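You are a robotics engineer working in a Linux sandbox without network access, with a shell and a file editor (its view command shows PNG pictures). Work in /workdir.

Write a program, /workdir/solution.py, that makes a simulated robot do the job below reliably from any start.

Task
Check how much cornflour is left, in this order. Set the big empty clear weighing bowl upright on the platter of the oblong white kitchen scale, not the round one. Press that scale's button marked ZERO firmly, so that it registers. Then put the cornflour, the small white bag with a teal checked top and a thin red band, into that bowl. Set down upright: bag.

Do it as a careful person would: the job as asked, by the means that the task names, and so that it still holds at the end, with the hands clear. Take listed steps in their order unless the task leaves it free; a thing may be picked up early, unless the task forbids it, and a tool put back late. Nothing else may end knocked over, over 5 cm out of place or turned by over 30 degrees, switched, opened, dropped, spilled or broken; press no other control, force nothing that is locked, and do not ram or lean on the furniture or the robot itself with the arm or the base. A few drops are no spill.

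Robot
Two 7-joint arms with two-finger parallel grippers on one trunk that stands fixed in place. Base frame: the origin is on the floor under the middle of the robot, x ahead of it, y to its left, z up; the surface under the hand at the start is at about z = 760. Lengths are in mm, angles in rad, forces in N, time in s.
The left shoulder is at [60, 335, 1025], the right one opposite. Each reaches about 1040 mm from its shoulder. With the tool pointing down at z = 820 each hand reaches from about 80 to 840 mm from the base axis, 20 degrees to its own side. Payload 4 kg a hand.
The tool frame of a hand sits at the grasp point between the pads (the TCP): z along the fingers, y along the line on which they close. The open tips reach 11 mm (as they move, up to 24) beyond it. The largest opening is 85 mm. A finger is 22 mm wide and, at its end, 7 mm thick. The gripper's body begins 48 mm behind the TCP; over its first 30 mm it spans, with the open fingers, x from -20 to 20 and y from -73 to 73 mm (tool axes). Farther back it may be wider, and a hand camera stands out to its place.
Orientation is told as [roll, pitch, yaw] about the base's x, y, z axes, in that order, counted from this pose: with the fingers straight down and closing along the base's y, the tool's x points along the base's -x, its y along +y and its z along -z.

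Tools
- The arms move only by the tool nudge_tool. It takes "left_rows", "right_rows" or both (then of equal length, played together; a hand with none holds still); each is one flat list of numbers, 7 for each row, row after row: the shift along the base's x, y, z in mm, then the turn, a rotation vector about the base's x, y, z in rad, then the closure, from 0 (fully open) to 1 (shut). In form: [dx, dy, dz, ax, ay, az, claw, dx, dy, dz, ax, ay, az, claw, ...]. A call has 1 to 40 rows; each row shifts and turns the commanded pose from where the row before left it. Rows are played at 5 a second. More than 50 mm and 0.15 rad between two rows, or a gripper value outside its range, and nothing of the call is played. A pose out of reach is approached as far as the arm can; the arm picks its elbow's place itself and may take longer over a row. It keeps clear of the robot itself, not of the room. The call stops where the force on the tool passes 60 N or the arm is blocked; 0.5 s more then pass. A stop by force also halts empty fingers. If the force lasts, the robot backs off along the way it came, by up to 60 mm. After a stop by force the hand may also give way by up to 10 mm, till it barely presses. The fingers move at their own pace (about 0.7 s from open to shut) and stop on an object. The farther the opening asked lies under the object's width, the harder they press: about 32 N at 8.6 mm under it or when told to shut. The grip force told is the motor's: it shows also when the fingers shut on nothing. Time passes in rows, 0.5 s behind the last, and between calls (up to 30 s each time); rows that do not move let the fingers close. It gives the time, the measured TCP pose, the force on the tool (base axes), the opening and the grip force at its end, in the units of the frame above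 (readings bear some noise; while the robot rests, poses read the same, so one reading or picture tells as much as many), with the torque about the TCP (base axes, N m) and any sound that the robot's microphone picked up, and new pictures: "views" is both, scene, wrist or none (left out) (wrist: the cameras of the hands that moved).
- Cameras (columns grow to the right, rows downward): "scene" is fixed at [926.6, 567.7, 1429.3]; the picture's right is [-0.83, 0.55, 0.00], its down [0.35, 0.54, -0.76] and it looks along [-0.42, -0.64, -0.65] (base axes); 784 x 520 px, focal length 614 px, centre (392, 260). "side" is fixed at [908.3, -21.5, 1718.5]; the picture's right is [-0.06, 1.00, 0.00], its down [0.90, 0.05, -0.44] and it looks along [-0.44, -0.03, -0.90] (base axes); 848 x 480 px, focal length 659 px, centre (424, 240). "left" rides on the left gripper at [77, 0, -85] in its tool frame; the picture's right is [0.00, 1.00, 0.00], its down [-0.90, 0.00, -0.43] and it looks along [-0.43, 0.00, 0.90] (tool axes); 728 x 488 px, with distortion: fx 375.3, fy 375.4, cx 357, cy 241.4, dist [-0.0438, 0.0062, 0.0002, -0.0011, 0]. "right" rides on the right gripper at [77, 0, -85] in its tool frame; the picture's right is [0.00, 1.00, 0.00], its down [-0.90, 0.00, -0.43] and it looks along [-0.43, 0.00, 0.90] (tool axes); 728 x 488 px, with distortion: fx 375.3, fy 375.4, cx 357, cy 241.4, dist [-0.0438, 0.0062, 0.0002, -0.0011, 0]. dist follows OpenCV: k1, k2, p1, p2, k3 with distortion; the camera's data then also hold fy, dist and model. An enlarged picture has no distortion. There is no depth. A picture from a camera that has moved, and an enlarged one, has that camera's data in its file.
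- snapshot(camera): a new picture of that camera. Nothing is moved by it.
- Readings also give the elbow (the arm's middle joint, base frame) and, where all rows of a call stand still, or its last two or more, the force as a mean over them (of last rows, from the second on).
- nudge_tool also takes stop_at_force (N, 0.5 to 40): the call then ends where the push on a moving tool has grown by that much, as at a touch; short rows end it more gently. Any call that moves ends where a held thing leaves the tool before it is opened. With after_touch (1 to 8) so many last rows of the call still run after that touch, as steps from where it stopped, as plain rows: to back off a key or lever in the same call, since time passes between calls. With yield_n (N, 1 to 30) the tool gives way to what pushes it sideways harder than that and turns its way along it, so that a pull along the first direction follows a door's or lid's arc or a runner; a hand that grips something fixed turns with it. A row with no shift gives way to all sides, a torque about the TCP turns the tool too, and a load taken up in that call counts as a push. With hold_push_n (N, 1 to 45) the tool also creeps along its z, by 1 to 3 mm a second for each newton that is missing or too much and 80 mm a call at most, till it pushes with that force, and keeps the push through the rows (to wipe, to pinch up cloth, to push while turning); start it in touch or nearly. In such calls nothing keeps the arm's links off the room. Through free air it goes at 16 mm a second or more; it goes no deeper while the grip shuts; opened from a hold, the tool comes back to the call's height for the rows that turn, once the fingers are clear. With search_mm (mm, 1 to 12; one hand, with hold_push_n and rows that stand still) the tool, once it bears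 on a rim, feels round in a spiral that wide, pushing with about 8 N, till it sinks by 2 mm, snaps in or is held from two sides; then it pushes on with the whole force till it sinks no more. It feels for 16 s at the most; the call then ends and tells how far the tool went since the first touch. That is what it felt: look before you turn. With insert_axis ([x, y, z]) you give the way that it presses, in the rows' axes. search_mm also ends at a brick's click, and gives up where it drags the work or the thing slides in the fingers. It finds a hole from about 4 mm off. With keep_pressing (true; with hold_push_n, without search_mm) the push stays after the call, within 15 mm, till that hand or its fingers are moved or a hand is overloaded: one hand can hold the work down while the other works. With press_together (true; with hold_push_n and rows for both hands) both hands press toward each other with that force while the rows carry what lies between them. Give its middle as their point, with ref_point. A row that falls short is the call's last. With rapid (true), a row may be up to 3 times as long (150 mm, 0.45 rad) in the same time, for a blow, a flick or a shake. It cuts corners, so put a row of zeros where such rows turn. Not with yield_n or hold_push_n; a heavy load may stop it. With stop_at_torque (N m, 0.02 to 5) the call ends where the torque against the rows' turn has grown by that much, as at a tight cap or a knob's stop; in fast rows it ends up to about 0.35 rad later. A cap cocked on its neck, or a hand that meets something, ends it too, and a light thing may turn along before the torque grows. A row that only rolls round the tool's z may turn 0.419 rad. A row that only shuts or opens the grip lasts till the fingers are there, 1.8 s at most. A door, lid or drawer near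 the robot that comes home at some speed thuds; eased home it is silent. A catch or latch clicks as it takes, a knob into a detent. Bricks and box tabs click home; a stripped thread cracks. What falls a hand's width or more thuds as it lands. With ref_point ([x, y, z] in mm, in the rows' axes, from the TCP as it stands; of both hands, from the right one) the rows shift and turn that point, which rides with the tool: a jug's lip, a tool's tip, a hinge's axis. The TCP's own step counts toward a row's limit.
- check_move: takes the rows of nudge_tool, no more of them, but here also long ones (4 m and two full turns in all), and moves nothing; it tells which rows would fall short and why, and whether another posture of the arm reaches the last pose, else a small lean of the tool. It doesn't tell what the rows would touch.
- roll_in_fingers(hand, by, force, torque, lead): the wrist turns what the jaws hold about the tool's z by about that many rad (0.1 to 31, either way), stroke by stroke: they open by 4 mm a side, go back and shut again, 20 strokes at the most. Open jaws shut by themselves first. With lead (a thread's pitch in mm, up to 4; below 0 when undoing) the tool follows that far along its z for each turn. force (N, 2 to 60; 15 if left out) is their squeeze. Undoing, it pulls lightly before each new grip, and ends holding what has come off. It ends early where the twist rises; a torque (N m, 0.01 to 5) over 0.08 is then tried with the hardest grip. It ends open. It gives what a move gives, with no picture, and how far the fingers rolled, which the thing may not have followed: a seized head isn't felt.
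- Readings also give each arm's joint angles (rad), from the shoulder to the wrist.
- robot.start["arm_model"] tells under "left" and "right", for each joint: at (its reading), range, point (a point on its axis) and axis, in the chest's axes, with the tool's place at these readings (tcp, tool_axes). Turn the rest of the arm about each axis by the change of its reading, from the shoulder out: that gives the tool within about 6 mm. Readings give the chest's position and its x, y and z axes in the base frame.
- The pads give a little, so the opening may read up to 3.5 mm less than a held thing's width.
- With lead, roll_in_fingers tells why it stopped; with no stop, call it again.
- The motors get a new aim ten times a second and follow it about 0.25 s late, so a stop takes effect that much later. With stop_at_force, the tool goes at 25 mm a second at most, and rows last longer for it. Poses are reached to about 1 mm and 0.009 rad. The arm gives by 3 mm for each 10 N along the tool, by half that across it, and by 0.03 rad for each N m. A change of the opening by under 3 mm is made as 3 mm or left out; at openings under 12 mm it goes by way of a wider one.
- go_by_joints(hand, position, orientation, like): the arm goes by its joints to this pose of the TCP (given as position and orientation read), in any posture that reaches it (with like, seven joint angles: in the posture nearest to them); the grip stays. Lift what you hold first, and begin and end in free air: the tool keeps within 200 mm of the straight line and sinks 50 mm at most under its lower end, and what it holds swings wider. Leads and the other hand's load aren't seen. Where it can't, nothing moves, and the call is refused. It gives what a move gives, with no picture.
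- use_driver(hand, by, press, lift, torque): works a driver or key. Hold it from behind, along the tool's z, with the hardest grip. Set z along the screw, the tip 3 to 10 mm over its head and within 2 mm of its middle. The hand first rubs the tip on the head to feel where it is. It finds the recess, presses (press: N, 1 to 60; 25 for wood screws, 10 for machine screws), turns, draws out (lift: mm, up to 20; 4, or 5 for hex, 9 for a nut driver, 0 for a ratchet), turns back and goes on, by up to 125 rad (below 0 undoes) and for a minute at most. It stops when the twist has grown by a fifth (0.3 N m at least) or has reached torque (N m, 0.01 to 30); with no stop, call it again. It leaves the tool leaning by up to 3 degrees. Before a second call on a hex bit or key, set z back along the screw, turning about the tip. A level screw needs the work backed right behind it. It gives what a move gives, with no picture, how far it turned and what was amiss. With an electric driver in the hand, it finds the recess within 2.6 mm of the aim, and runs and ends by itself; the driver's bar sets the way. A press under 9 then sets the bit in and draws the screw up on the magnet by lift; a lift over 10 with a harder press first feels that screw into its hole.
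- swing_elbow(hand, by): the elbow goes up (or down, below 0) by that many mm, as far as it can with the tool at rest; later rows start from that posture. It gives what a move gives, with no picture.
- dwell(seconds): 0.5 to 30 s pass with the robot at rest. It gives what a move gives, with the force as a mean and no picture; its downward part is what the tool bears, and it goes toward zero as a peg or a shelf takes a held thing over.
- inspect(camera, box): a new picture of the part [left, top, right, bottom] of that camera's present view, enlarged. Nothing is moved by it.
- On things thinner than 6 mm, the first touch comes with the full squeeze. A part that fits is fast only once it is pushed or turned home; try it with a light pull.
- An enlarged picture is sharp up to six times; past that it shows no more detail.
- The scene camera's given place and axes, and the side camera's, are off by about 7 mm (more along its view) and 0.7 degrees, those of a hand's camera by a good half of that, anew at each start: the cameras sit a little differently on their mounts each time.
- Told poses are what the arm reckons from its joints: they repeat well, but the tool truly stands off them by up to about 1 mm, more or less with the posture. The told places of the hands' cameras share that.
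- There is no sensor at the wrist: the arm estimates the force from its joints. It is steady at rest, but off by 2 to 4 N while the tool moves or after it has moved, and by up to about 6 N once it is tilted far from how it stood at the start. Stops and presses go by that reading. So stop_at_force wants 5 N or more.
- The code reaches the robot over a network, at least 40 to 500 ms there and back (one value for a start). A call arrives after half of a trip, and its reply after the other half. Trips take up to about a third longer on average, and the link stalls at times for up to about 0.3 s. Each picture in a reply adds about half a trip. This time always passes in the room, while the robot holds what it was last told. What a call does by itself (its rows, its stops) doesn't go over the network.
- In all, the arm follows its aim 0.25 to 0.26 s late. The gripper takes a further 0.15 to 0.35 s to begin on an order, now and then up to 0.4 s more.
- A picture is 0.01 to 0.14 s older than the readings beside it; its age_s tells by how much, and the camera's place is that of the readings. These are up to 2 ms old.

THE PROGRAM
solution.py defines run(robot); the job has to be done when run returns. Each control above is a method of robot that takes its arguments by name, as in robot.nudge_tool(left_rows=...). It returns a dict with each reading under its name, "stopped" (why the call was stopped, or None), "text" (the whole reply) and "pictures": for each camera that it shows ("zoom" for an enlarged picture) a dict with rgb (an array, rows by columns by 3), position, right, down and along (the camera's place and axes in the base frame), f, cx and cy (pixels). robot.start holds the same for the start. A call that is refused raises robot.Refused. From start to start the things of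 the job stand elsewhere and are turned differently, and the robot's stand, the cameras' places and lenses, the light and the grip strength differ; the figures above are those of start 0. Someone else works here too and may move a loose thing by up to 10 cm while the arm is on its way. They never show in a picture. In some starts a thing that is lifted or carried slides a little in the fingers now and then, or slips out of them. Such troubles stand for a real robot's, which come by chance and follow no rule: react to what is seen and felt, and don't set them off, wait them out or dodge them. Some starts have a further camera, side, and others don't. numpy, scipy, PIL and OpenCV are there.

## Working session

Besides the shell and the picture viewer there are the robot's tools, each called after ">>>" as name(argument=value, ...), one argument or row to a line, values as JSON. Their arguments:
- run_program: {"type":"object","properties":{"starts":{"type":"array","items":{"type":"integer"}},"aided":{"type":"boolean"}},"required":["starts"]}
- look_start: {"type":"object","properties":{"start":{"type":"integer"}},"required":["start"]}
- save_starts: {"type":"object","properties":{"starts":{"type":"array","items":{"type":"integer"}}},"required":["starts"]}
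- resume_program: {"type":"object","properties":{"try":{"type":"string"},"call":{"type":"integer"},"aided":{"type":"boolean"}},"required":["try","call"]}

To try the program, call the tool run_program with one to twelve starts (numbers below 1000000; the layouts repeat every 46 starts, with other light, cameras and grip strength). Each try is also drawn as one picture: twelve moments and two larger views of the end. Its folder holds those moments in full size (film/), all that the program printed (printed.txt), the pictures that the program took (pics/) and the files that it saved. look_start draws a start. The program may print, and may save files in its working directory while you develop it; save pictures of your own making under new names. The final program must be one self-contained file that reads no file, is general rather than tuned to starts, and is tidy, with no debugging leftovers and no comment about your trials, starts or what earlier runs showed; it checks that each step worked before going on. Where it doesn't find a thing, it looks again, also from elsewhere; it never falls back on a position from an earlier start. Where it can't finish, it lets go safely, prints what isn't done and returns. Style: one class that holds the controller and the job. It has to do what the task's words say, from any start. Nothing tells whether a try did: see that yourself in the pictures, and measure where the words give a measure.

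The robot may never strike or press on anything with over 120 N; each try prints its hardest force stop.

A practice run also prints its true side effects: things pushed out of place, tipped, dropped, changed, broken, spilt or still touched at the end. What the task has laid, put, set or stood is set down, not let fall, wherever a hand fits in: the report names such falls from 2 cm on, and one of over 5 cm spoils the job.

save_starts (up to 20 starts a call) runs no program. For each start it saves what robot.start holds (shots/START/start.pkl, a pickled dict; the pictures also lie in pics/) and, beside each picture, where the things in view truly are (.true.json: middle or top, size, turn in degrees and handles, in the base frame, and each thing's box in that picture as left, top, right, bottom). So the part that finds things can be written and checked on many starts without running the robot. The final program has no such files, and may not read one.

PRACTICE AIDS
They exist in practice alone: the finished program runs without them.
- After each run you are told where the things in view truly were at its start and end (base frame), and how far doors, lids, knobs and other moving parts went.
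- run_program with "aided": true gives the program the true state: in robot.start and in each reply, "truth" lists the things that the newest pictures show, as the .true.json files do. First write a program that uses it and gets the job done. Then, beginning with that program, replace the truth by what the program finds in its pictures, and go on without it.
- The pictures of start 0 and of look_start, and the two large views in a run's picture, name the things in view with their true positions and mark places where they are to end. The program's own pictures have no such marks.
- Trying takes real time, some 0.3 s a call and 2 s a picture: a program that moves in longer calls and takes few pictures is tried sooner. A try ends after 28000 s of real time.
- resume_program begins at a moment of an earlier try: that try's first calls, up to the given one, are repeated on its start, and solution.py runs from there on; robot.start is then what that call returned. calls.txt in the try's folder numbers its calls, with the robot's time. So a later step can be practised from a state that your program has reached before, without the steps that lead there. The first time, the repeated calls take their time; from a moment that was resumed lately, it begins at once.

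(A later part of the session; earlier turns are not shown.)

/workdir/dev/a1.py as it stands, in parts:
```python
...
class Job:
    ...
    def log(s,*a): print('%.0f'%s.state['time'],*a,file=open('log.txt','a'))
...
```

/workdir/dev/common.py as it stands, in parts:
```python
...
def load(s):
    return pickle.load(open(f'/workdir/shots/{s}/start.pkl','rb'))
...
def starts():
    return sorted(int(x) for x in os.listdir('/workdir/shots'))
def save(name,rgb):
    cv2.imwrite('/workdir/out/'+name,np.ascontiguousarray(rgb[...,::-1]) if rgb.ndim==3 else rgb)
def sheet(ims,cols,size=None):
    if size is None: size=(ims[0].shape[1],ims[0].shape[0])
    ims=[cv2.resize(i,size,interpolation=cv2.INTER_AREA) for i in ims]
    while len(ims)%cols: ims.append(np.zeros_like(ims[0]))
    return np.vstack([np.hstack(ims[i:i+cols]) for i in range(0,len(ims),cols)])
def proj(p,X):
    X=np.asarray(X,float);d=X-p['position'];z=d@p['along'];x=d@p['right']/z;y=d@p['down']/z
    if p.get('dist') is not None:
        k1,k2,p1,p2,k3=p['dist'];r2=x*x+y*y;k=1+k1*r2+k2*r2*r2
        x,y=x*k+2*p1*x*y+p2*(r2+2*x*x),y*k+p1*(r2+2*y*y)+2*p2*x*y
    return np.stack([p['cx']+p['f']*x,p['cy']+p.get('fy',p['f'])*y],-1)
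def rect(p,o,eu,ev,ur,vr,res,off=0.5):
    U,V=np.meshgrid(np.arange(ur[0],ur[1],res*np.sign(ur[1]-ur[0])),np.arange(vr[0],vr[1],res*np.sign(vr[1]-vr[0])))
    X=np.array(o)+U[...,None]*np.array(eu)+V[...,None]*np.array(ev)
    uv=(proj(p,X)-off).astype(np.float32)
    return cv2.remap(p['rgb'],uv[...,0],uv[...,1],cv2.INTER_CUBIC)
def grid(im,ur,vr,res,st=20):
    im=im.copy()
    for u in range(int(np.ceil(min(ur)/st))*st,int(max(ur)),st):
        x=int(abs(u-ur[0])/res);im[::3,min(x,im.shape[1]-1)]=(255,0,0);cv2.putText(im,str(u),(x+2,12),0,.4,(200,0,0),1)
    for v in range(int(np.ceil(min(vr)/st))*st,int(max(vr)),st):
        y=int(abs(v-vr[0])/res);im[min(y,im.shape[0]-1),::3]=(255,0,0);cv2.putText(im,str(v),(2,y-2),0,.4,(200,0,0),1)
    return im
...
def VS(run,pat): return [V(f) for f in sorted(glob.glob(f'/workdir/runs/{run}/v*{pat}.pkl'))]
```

View /workdir/out/sheetA.png

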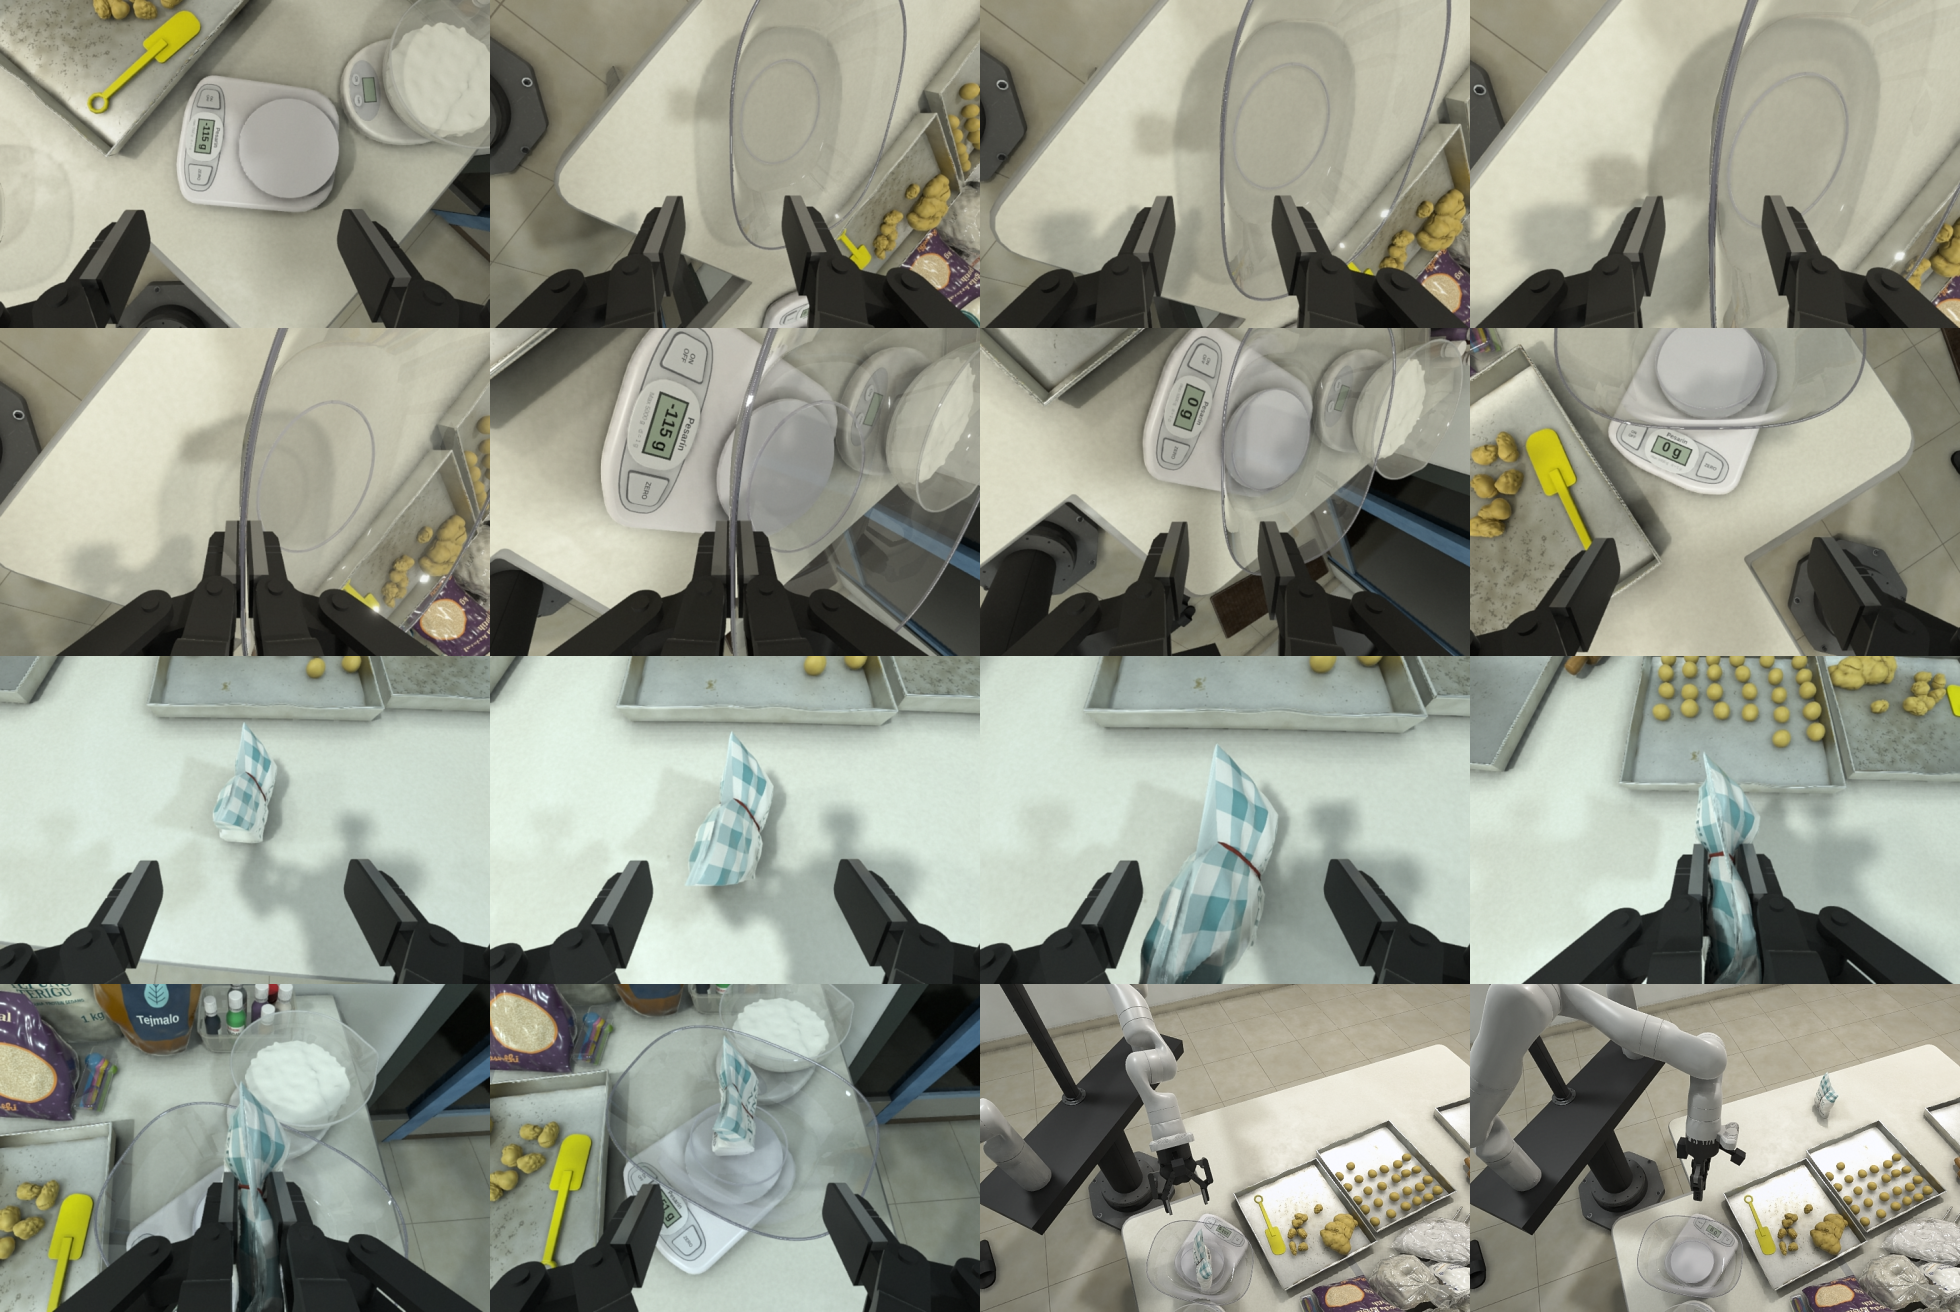

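View /workdir/out/sheetB.png

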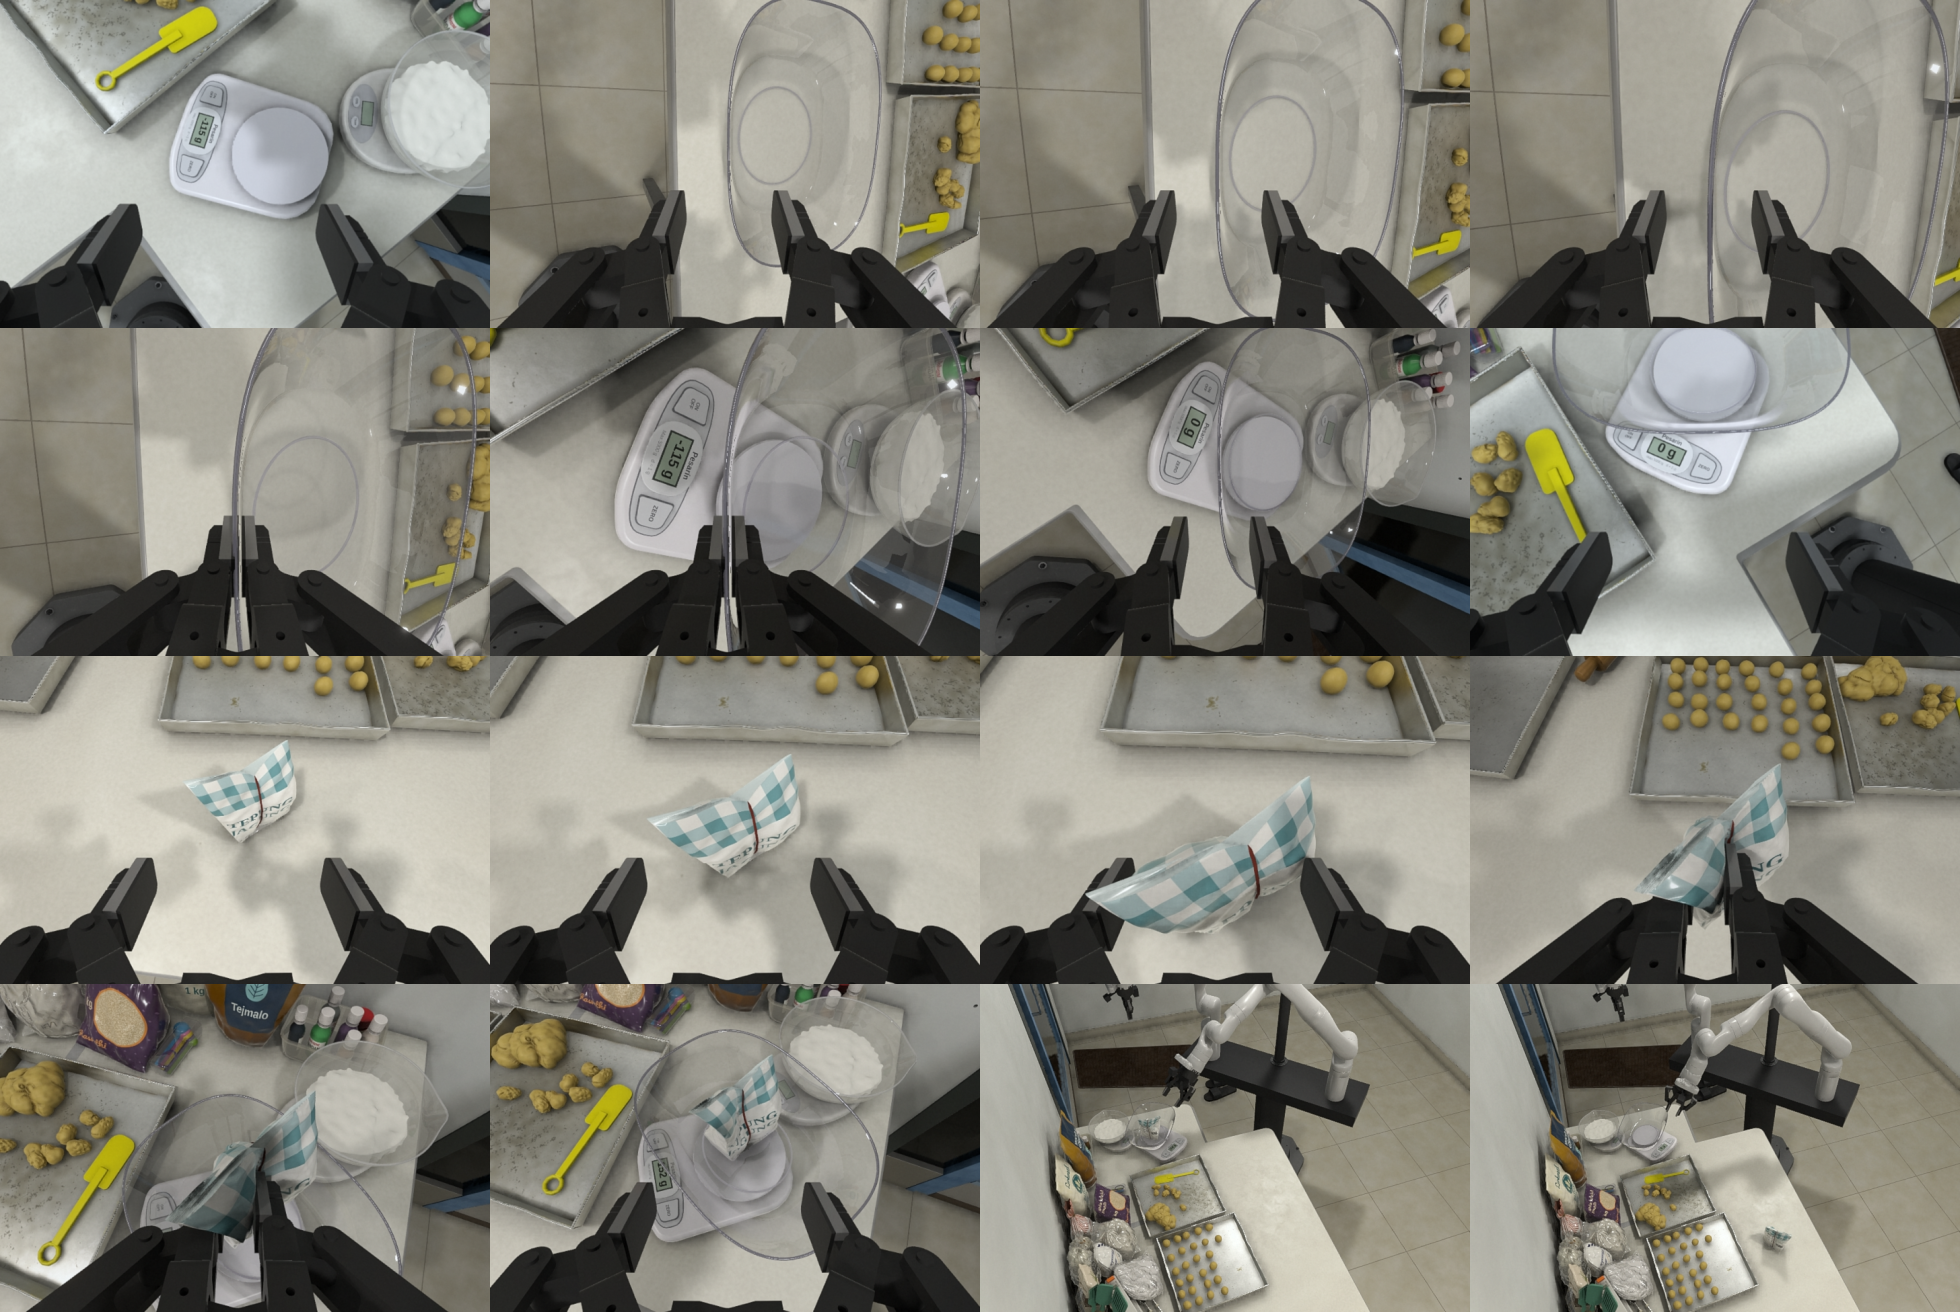

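```bash
cd /workdir/dev; python -c "
from common import *
ims=[]
for r in ('010_start4','010_start30'):
    p=VS(r,'scale')[0]
    T={t['name']:t for t in p['truth']}
    print(T['kitchen scale'],T['scale platter'],T['scale zero button'])
    a=np.radians(T['kitchen scale']['yaw']-90);u=np.array([np.cos(a),np.sin(a),0]);v=np.array([-u[1],u[0],0])
    o=np.array(T['scale platter']['top'],float);o[2]=789
    ims.append(grid(rect(p,o,u,v,(-80,140),(100,-100),.25),(-80,140),(100,-100),.25,10))
save('a.png',np.hstack(ims))
print({k:v for k,v in p.items() if k not in('rgb','truth','state')})
"
```

```text
{'name': 'kitchen scale', 'centre': [672.0, -324.0, 780.0], 'size': [155.0, 187.0, 40.0], 'yaw': 171.0, 'tilt': 0, 'foot_top_z': [760.0, 800.0]} {'name': 'scale platter', 'top': [665.0, -356.0, 800.0], 'size': [80.0, 80.0], 'yaw': -135.0} {'name': 'scale zero button', 'centre': [639.0, -255.0, 787.0], 'handles': [[639.0, -255.0, 789.0]], 'moves': 'slides', 'axis': [0.0, 0.0, -1.0], 'now': -0.0, 'shut_open': [0.0, 2.0]}
{'name': 'kitchen scale', 'centre': [707.0, -218.0, 780.0], 'size': [155.0, 187.0, 40.0], 'yaw': 171.0, 'tilt': 0, 'foot_top_z': [760.0, 800.0]} {'name': 'scale platter', 'top': [700.0, -250.0, 800.0], 'size': [80.0, 80.0], 'yaw': -135.0} {'name': 'scale zero button', 'centre': [675.0, -149.0, 787.0], 'handles': [[674.0, -149.0, 789.0]], 'moves': 'slides', 'axis': [0.0, 0.0, -1.0], 'now': -0.0, 'shut_open': [0.0, 2.0]}
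{'position': array([ 664.9, -201. , 1083.7]), 'right': array([ 1.314e-01, -9.914e-01, -1.000e-04]), 'down': array([-0.9883, -0.131 , -0.078 ]), 'along': array([ 0.0773,  0.0103, -0.9969]), 'f': 375.3, 'cx': 357.0, 'cy': 241.4, 'fy': 375.4, 'dist': array([-0.0438,  0.0062,  0.0002, -0.0011,  0.    ]), 'model': 'radial', 'age_s': 0.105, 'cam': 'right'}
```

View /workdir/out/a.png

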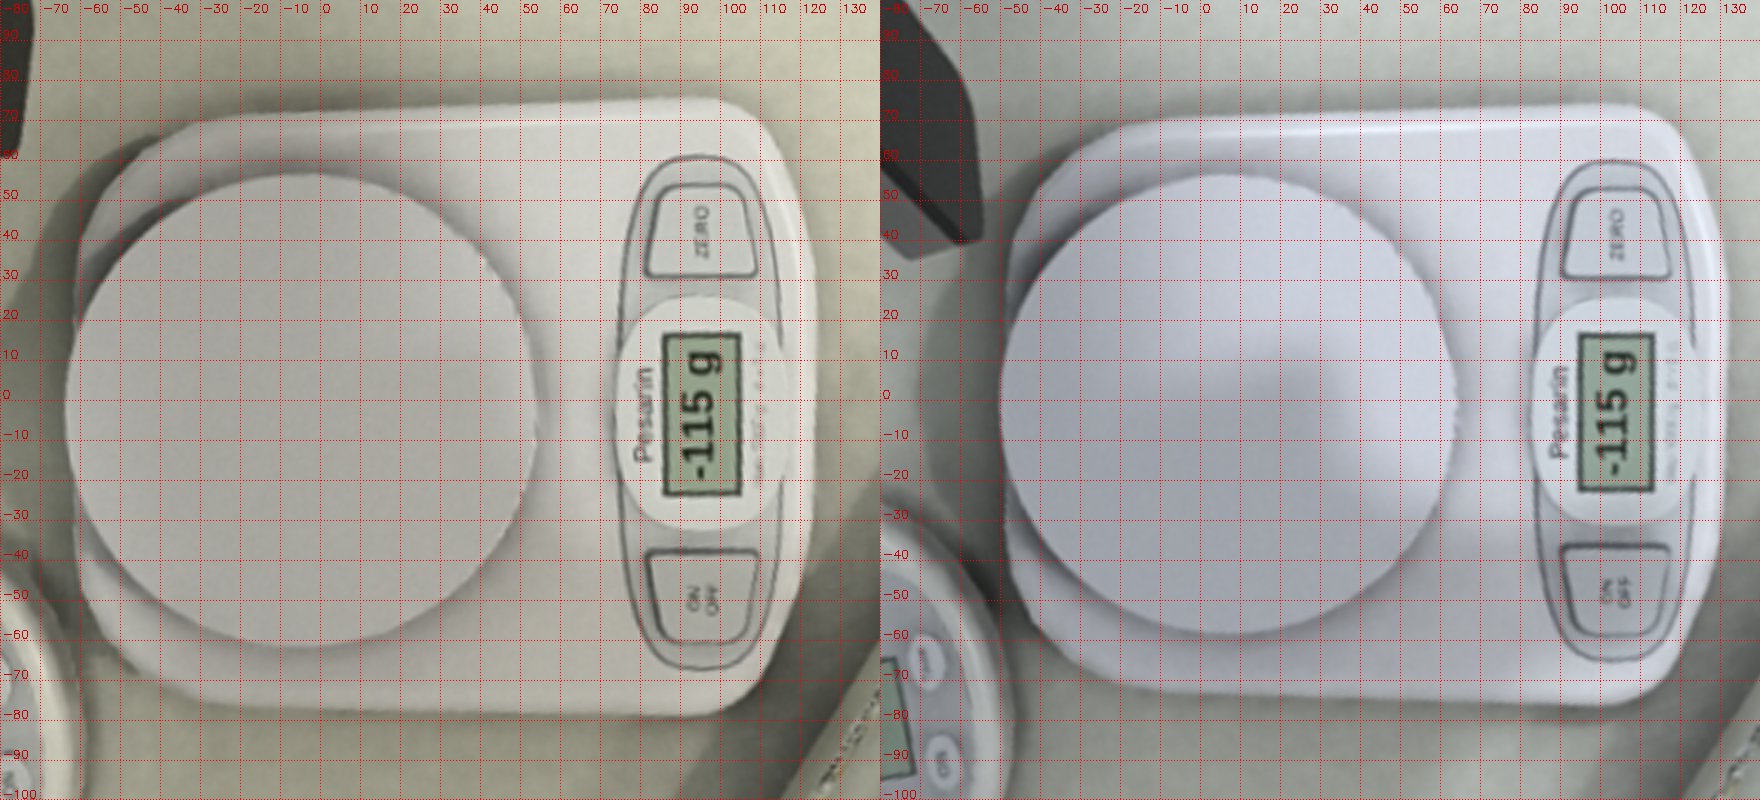

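```bash
cd /workdir/dev; cat > f1.py <<'E'
from common import *
from scipy.spatial.transform import Rotation as Rot
ims=[]
for r in ('010_start4','010_start30','010_start2'):
    p=VS(r,'scale')[0];h=p['cam'];st=p['state']
    R=Rot.from_euler('xyz',st[h+'_orientation']).as_matrix()*[-1,1,-1];t=np.array(st[h+'_position'])
    print(np.round(R.T@(p['position']-t),1),np.round(R.T@p['along'],3),p['f'],st[h+'_grip_width'],p['rgb'].shape)
    K=4;im=cv2.resize((255*(p['rgb']/255.)**.6).astype(np.uint8),None,fx=K,fy=K,interpolation=cv2.INTER_CUBIC)
    for s in(1,-1):
        for y in (42.5,49.5):
            P=np.array([(-11,s*y,-26),(-11,s*y,11),(11,s*y,11),(11,s*y,-26),(-11,s*y,-26)])@R.T+t
            cv2.polylines(im,[np.round(proj(p,P)*K).astype(np.int32)],False,(255,0,0),1)
    ims.append(im[270*K:,100*K:600*K])
w=min(i.shape[1] for i in ims)
save('a.png',np.vstack([i[:640,:w] for i in ims]))
E
python f1.py
```

```text
[ 76.5  -0.4 -84.7] [-0.431  0.     0.902] 375.3 85.1 (488, 728, 3)
[ 77.6  -1.2 -84.5] [-0.431  0.003  0.902] 375.3 85.2 (488, 728, 3)
[ 77.    0.4 -84.7] [-0.431  0.002  0.902] 375.3 85.3 (488, 728, 3)
```

View /workdir/out/a.png

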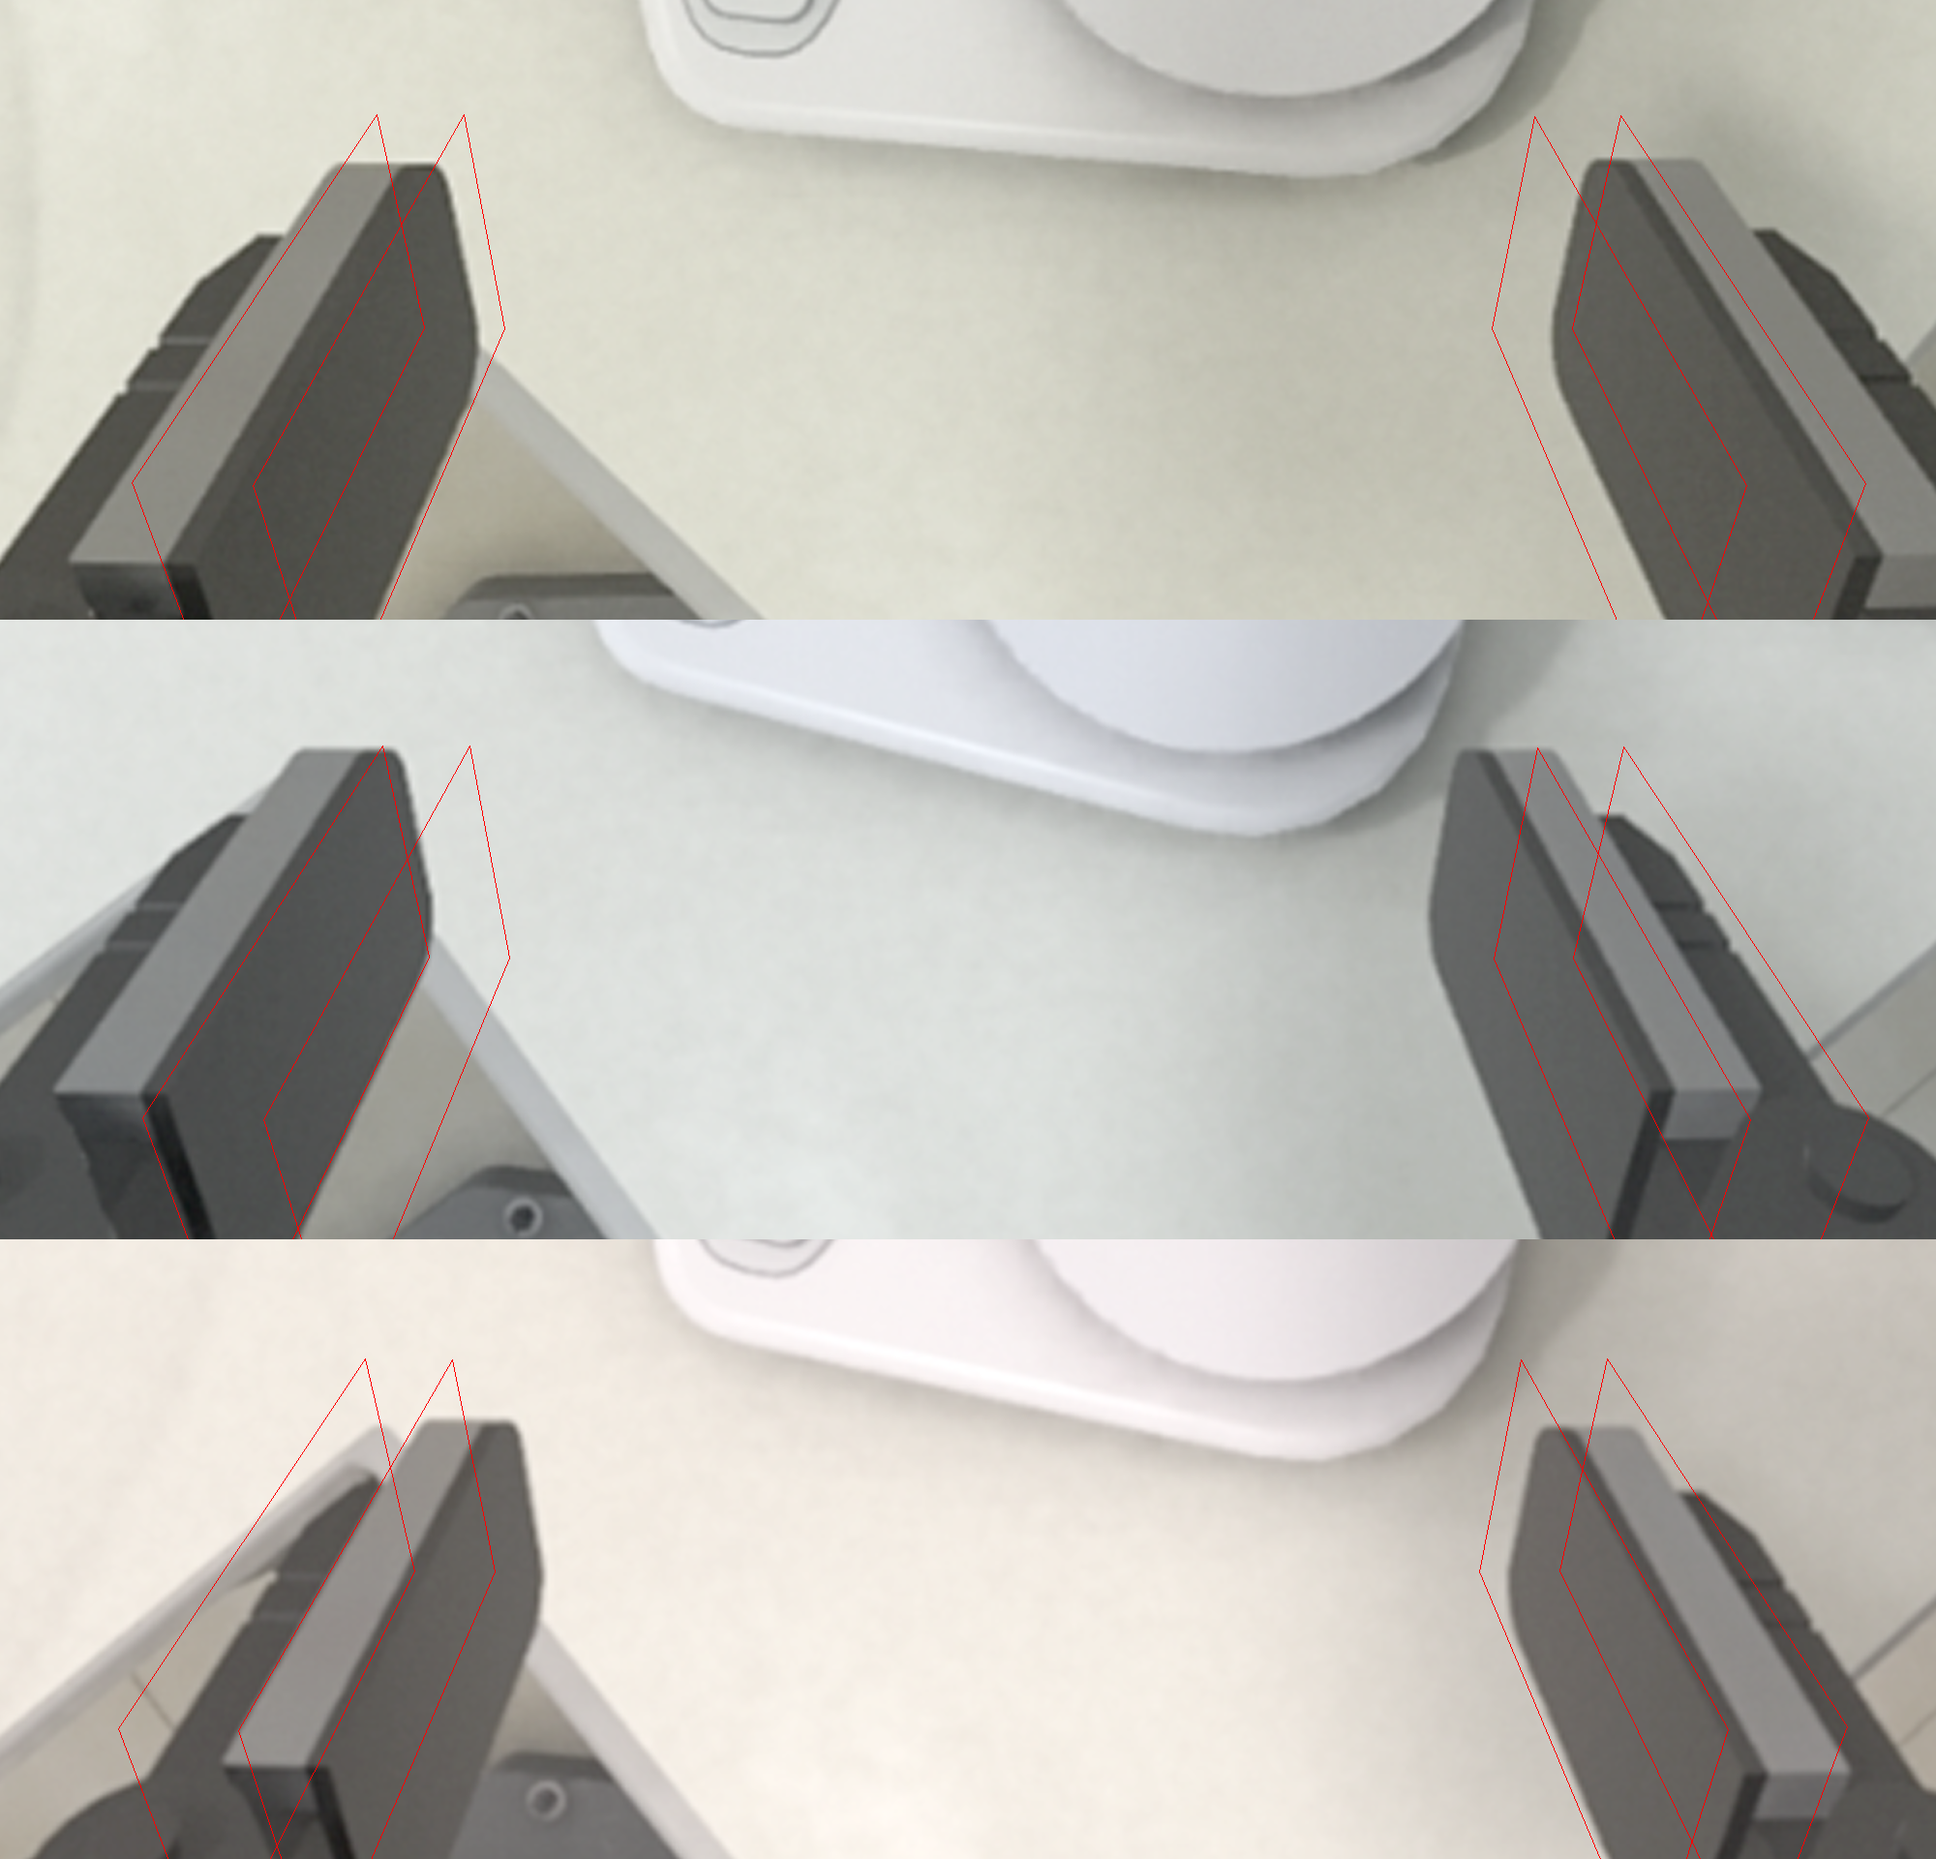

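```bash
cd /workdir/dev; cat > vis.py <<'E'
import numpy as np, cv2
from scipy.spatial.transform import Rotation as Rot
rad=np.radians
def pixels(view,points):
    d=(points-view['position']).astype(np.float32)@np.float32([view['right'],view['down'],view['along']]).T
    z=np.maximum(d[...,2],1);x=d[...,0]/z;y=d[...,1]/z
    if view.get('dist') is not None:
        k1,k2,p1,p2,k3=map(float,view['dist']);r2=np.minimum(x*x+y*y,4);k=1+r2*(k1+r2*(k2+r2*k3))
        x,y=x*k+2*p1*x*y+p2*(r2+2*x*x),y*k+p1*(r2+2*y*y)+2*p2*x*y
    return view['cx']-.5+view['f']*x,view['cy']-.5+view.get('fy',view['f'])*y
def sample(image,uv):
    return cv2.remap(image,np.float32(uv[0]),np.float32(uv[1]),cv2.INTER_LINEAR)
def blur(im,s): return cv2.GaussianBlur(im,(0,0),s)
def shade(view):
    return np.log(view['rgb'].astype(np.float32).mean(2)+25)
def edge_field(gray,floor=.012):
    gray=blur(gray,.8)
    gx,gy=cv2.Scharr(gray,-1,1,0)/32,cv2.Scharr(gray,-1,0,1)/32
    return np.dstack([gx*gx-gy*gy,2*gx*gy])/(gx*gx+gy*gy+floor**2)[...,None]
def trace(corners,step,closed=False):
    c=np.array(corners,float)
    if closed:c=np.vstack([c,c[:1]])
    s=np.r_[0,np.cumsum(np.linalg.norm(np.diff(c,axis=0),axis=1))]
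    t=np.linspace(0,s[-1],int(round(s[-1]/step))+1)
    p=np.column_stack([np.interp(t,s,k) for k in c.T]);d=np.diff(p,axis=0)
    return np.stack([(p[1:]+p[:-1])/2,d/np.linalg.norm(d,axis=1)[:,None]],1)
def follow(view,field,points,tangents):
    u,v=pixels(view,points);u2,v2=pixels(view,points+tangents);du,dv=u2-u,v2-v
    f=sample(field,(u,v))
    return (f[...,0]*(dv*dv-du*du)-f[...,1]*2*du*dv)/(du*du+dv*dv+1e-6)
def climb(score,start,spread,rounds=10,count=300):
    rng=np.random.default_rng(0);mean=np.array(start,float);cov=np.diag(np.square(spread,dtype=float));best=mean
    for i in range(rounds):
        tries=np.vstack([best,rng.multivariate_normal(mean,cov,count)])
        s=score(tries);o=np.argsort(-s)[:count//10];top=tries[o]
        d=top-mean;cov=.75*np.cov(top.T)+.15*d.T@d/len(d)+.1*cov;mean=top.mean(0);best=top[0]
    return best,s[o[0]]
E
cat > f2.py <<'E'
from common import *
from vis import *
import time
def fingers(yi=42.5,ym=43.8,yo=50,zt=11,zr=-26,xw=11):
    L=[]
    for s in(1,-1):
        for a,b in [((xw,yi+1,zt),(xw,yo-1,zt)),((-9,yi,zt),(9,yi,zt)),((-xw,yi,zt-3),(-xw,yi,-15)),((xw,yo,zt-3),(xw,yo,zr)),((xw,ym,zt-3),(xw,ym,zr)),((xw,ym,zr),(xw,yo,zr))]:
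            L.append(trace(np.array([a,b])*[1,s,1],2 if abs(a[2]-b[2])>1 else 1))
    return np.vstack(L)
def intool(p,st,h):
    R=Rot.from_euler('xyz',st[h+'_orientation']).as_matrix()*[-1,1,-1];t=np.array(st[h+'_position'])
    return dict(p,position=R.T@(p['position']-t),**{k:R.T@p[k] for k in('right','down','along')})
def calib(v,M):
    F=edge_field(shade(v),.03)
    Fb=blur(F,3)
    g=np.mgrid[-14:14.1:1.4,-12:12.1:1.2,-18:18.1:2].reshape(3,-1).T@np.array([v['right'],v['down'],v['along']])
    sc=lambda F:lambda d:follow(v,F,M[:,0]-d[:,None],M[:,1]).mean(1)
    s=sc(Fb)(g);d=g[s.argmax()]
    return climb(sc(blur(F,1.2)),d,[1.2]*3,6,200)
if __name__=='__main__':
    M=fingers();out=[]
    for s in starts():
        st=load(s)
        for h in('left','right'):
            v=intool(st['pictures'][h],st,h);t=time.time();d,sc=calib(v,M)
            out.append((s,h,d,sc))
            if s<8 or sc<.5:print(s,h,np.round(v['position'],1),np.round(v['along'],3),v['f'],np.round(d,1),round(sc,2),round(time.time()-t,2))
    D=np.array([o[2] for o in out]);print(D.mean(0),D.std(0),np.abs(D).max(0),np.sort([round(o[3],2) for o in out]))
    pickle.dump(out,open('/tmp/cal.pkl','wb'))
E
python f2.py
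```

```text
0 left [ 75.9  -0.6 -85.3] [-0.431 -0.001  0.902] 375.3 [4.4 5.4 3.1] 0.6 0.26
0 right [ 76.4   0.5 -84.5] [-0.431  0.     0.902] 375.3 [ 0.3  2.5 -0.3] 0.56 0.13
1 left [ 75.3   0.2 -85.3] [-0.43   0.     0.903] 375.3 [ 1.6 -2.8  3.5] 0.56 0.16
1 right [ 77.1   0.3 -84.7] [-0.431 -0.     0.903] 375.3 [-0.5  2.8  8.1] 0.5 0.16
2 left [ 78.1   0.3 -85.4] [-0.429 -0.001  0.903] 375.3 [-1.5 -2.9 -0.6] 0.65 0.12
2 right [ 76.7  -0.8 -84.5] [-0.43  -0.001  0.903] 375.3 [ 6.5 -1.8 -1.7] 0.63 0.14
3 left [ 77.   -1.  -85.3] [-0.43   0.     0.903] 375.3 [ 4.4 -3.  -3.3] 0.64 0.16
3 right [ 76.3   0.3 -84.3] [-0.43  -0.001  0.903] 375.3 [-1.   0.1 -2.8] 0.63 0.13
4 left [ 76.3   0.1 -84.8] [-0.431  0.001  0.902] 375.3 [-3.1 -6.5  4. ] 0.59 0.15
4 right [ 77.3   0.4 -84.3] [-0.431  0.     0.902] 375.3 [-4.  -2.2  7.7] 0.57 0.14
5 left [ 77.6   0.4 -85.3] [-0.43   0.002  0.903] 375.3 [0.3 2.6 8.5] 0.55 0.14
5 right [ 77.1  -0.4 -84.3] [-0.431  0.001  0.902] 375.3 [-2.  -2.5  0.4] 0.54 0.13
6 left [ 77.1   1.2 -85. ] [-0.43  -0.001  0.903] 375.3 [-2.  -0.8  8.1] 0.58 0.14
6 right [ 77.3  -0.1 -84.5] [-0.43  -0.001  0.903] 375.3 [-0.5  1.6  0.8] 0.65 0.14
7 left [ 77.1   0.7 -85.2] [-0.429 -0.001  0.903] 375.3 [-1.   0.4  0.6] 0.51 0.13
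7 right [ 77.5  -0.5 -84.3] [-0.43  -0.002  0.903] 375.3 [-4.2  0.9 -0.1] 0.63 0.22
44 left [ 75.6   0.6 -85.3] [-0.43  -0.001  0.903] 375.3 [ 2.7  0.1 -0.4] 0.5 0.13
[ 0.18067751 -0.33258305  1.46614484] [3.17102149 2.85312876 4.45260982] [ 8.61596535  8.43769324 15.49080126] [0.5  0.5  0.5  0.51 0.51 0.52 0.53 0.53 0.54 0.54 0.54 0.54 0.54 0.54
 0.54 0.55 0.55 0.55 0.55 0.55 0.55 0.56 0.56 0.56 0.56 0.56 0.56 0.56
 0.56 0.56 0.56 0.56 0.57 0.57 0.57 0.57 0.57 0.57 0.57 0.57 0.58 0.58
 0.58 0.58 0.58 0.58 0.58 0.58 0.58 0.58 0.58 0.58 0.59 0.59 0.59 0.59
 0.59 0.59 0.59 0.59 0.59 0.59 0.59 0.59 0.6  0.6  0.6  0.6  0.6  0.6
 0.6  0.6  0.61 0.61 0.61 0.61 0.61 0.61 0.61 0.61 0.62 0.62 0.62 0.62
 0.62 0.62 0.62 0.63 0.63 0.63 0.63 0.63 0.63 0.63 0.63 0.63 0.64 0.64
 0.64 0.65 0.65 0.65 0.67 0.68]
```

```bash
cd /workdir/dev; cat > f3.py <<'E'
from f2 import *
out=pickle.load(open('/tmp/cal.pkl','rb'))
M=fingers();ims=[]
for s,h,d,sc in out[:100:17]:
    st=load(s);v=intool(st['pictures'][h],st,h)
    K=4;im=cv2.resize((255*(v['rgb']/255.)**.6).astype(np.uint8),None,fx=K,fy=K,interpolation=cv2.INTER_CUBIC)
    for x,y in zip(*pixels(v,M[:,0]-d)):cv2.circle(im,(int((x+.5)*K),int((y+.5)*K)),2,(255,0,0),-1)
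    ims.append(np.hstack([im[280*K:470*K,130*K:250*K],im[280*K:470*K,470*K:590*K]]))
save('a.png',sheet(ims,2))
E
python f3.py
```

```text
(no output)
```

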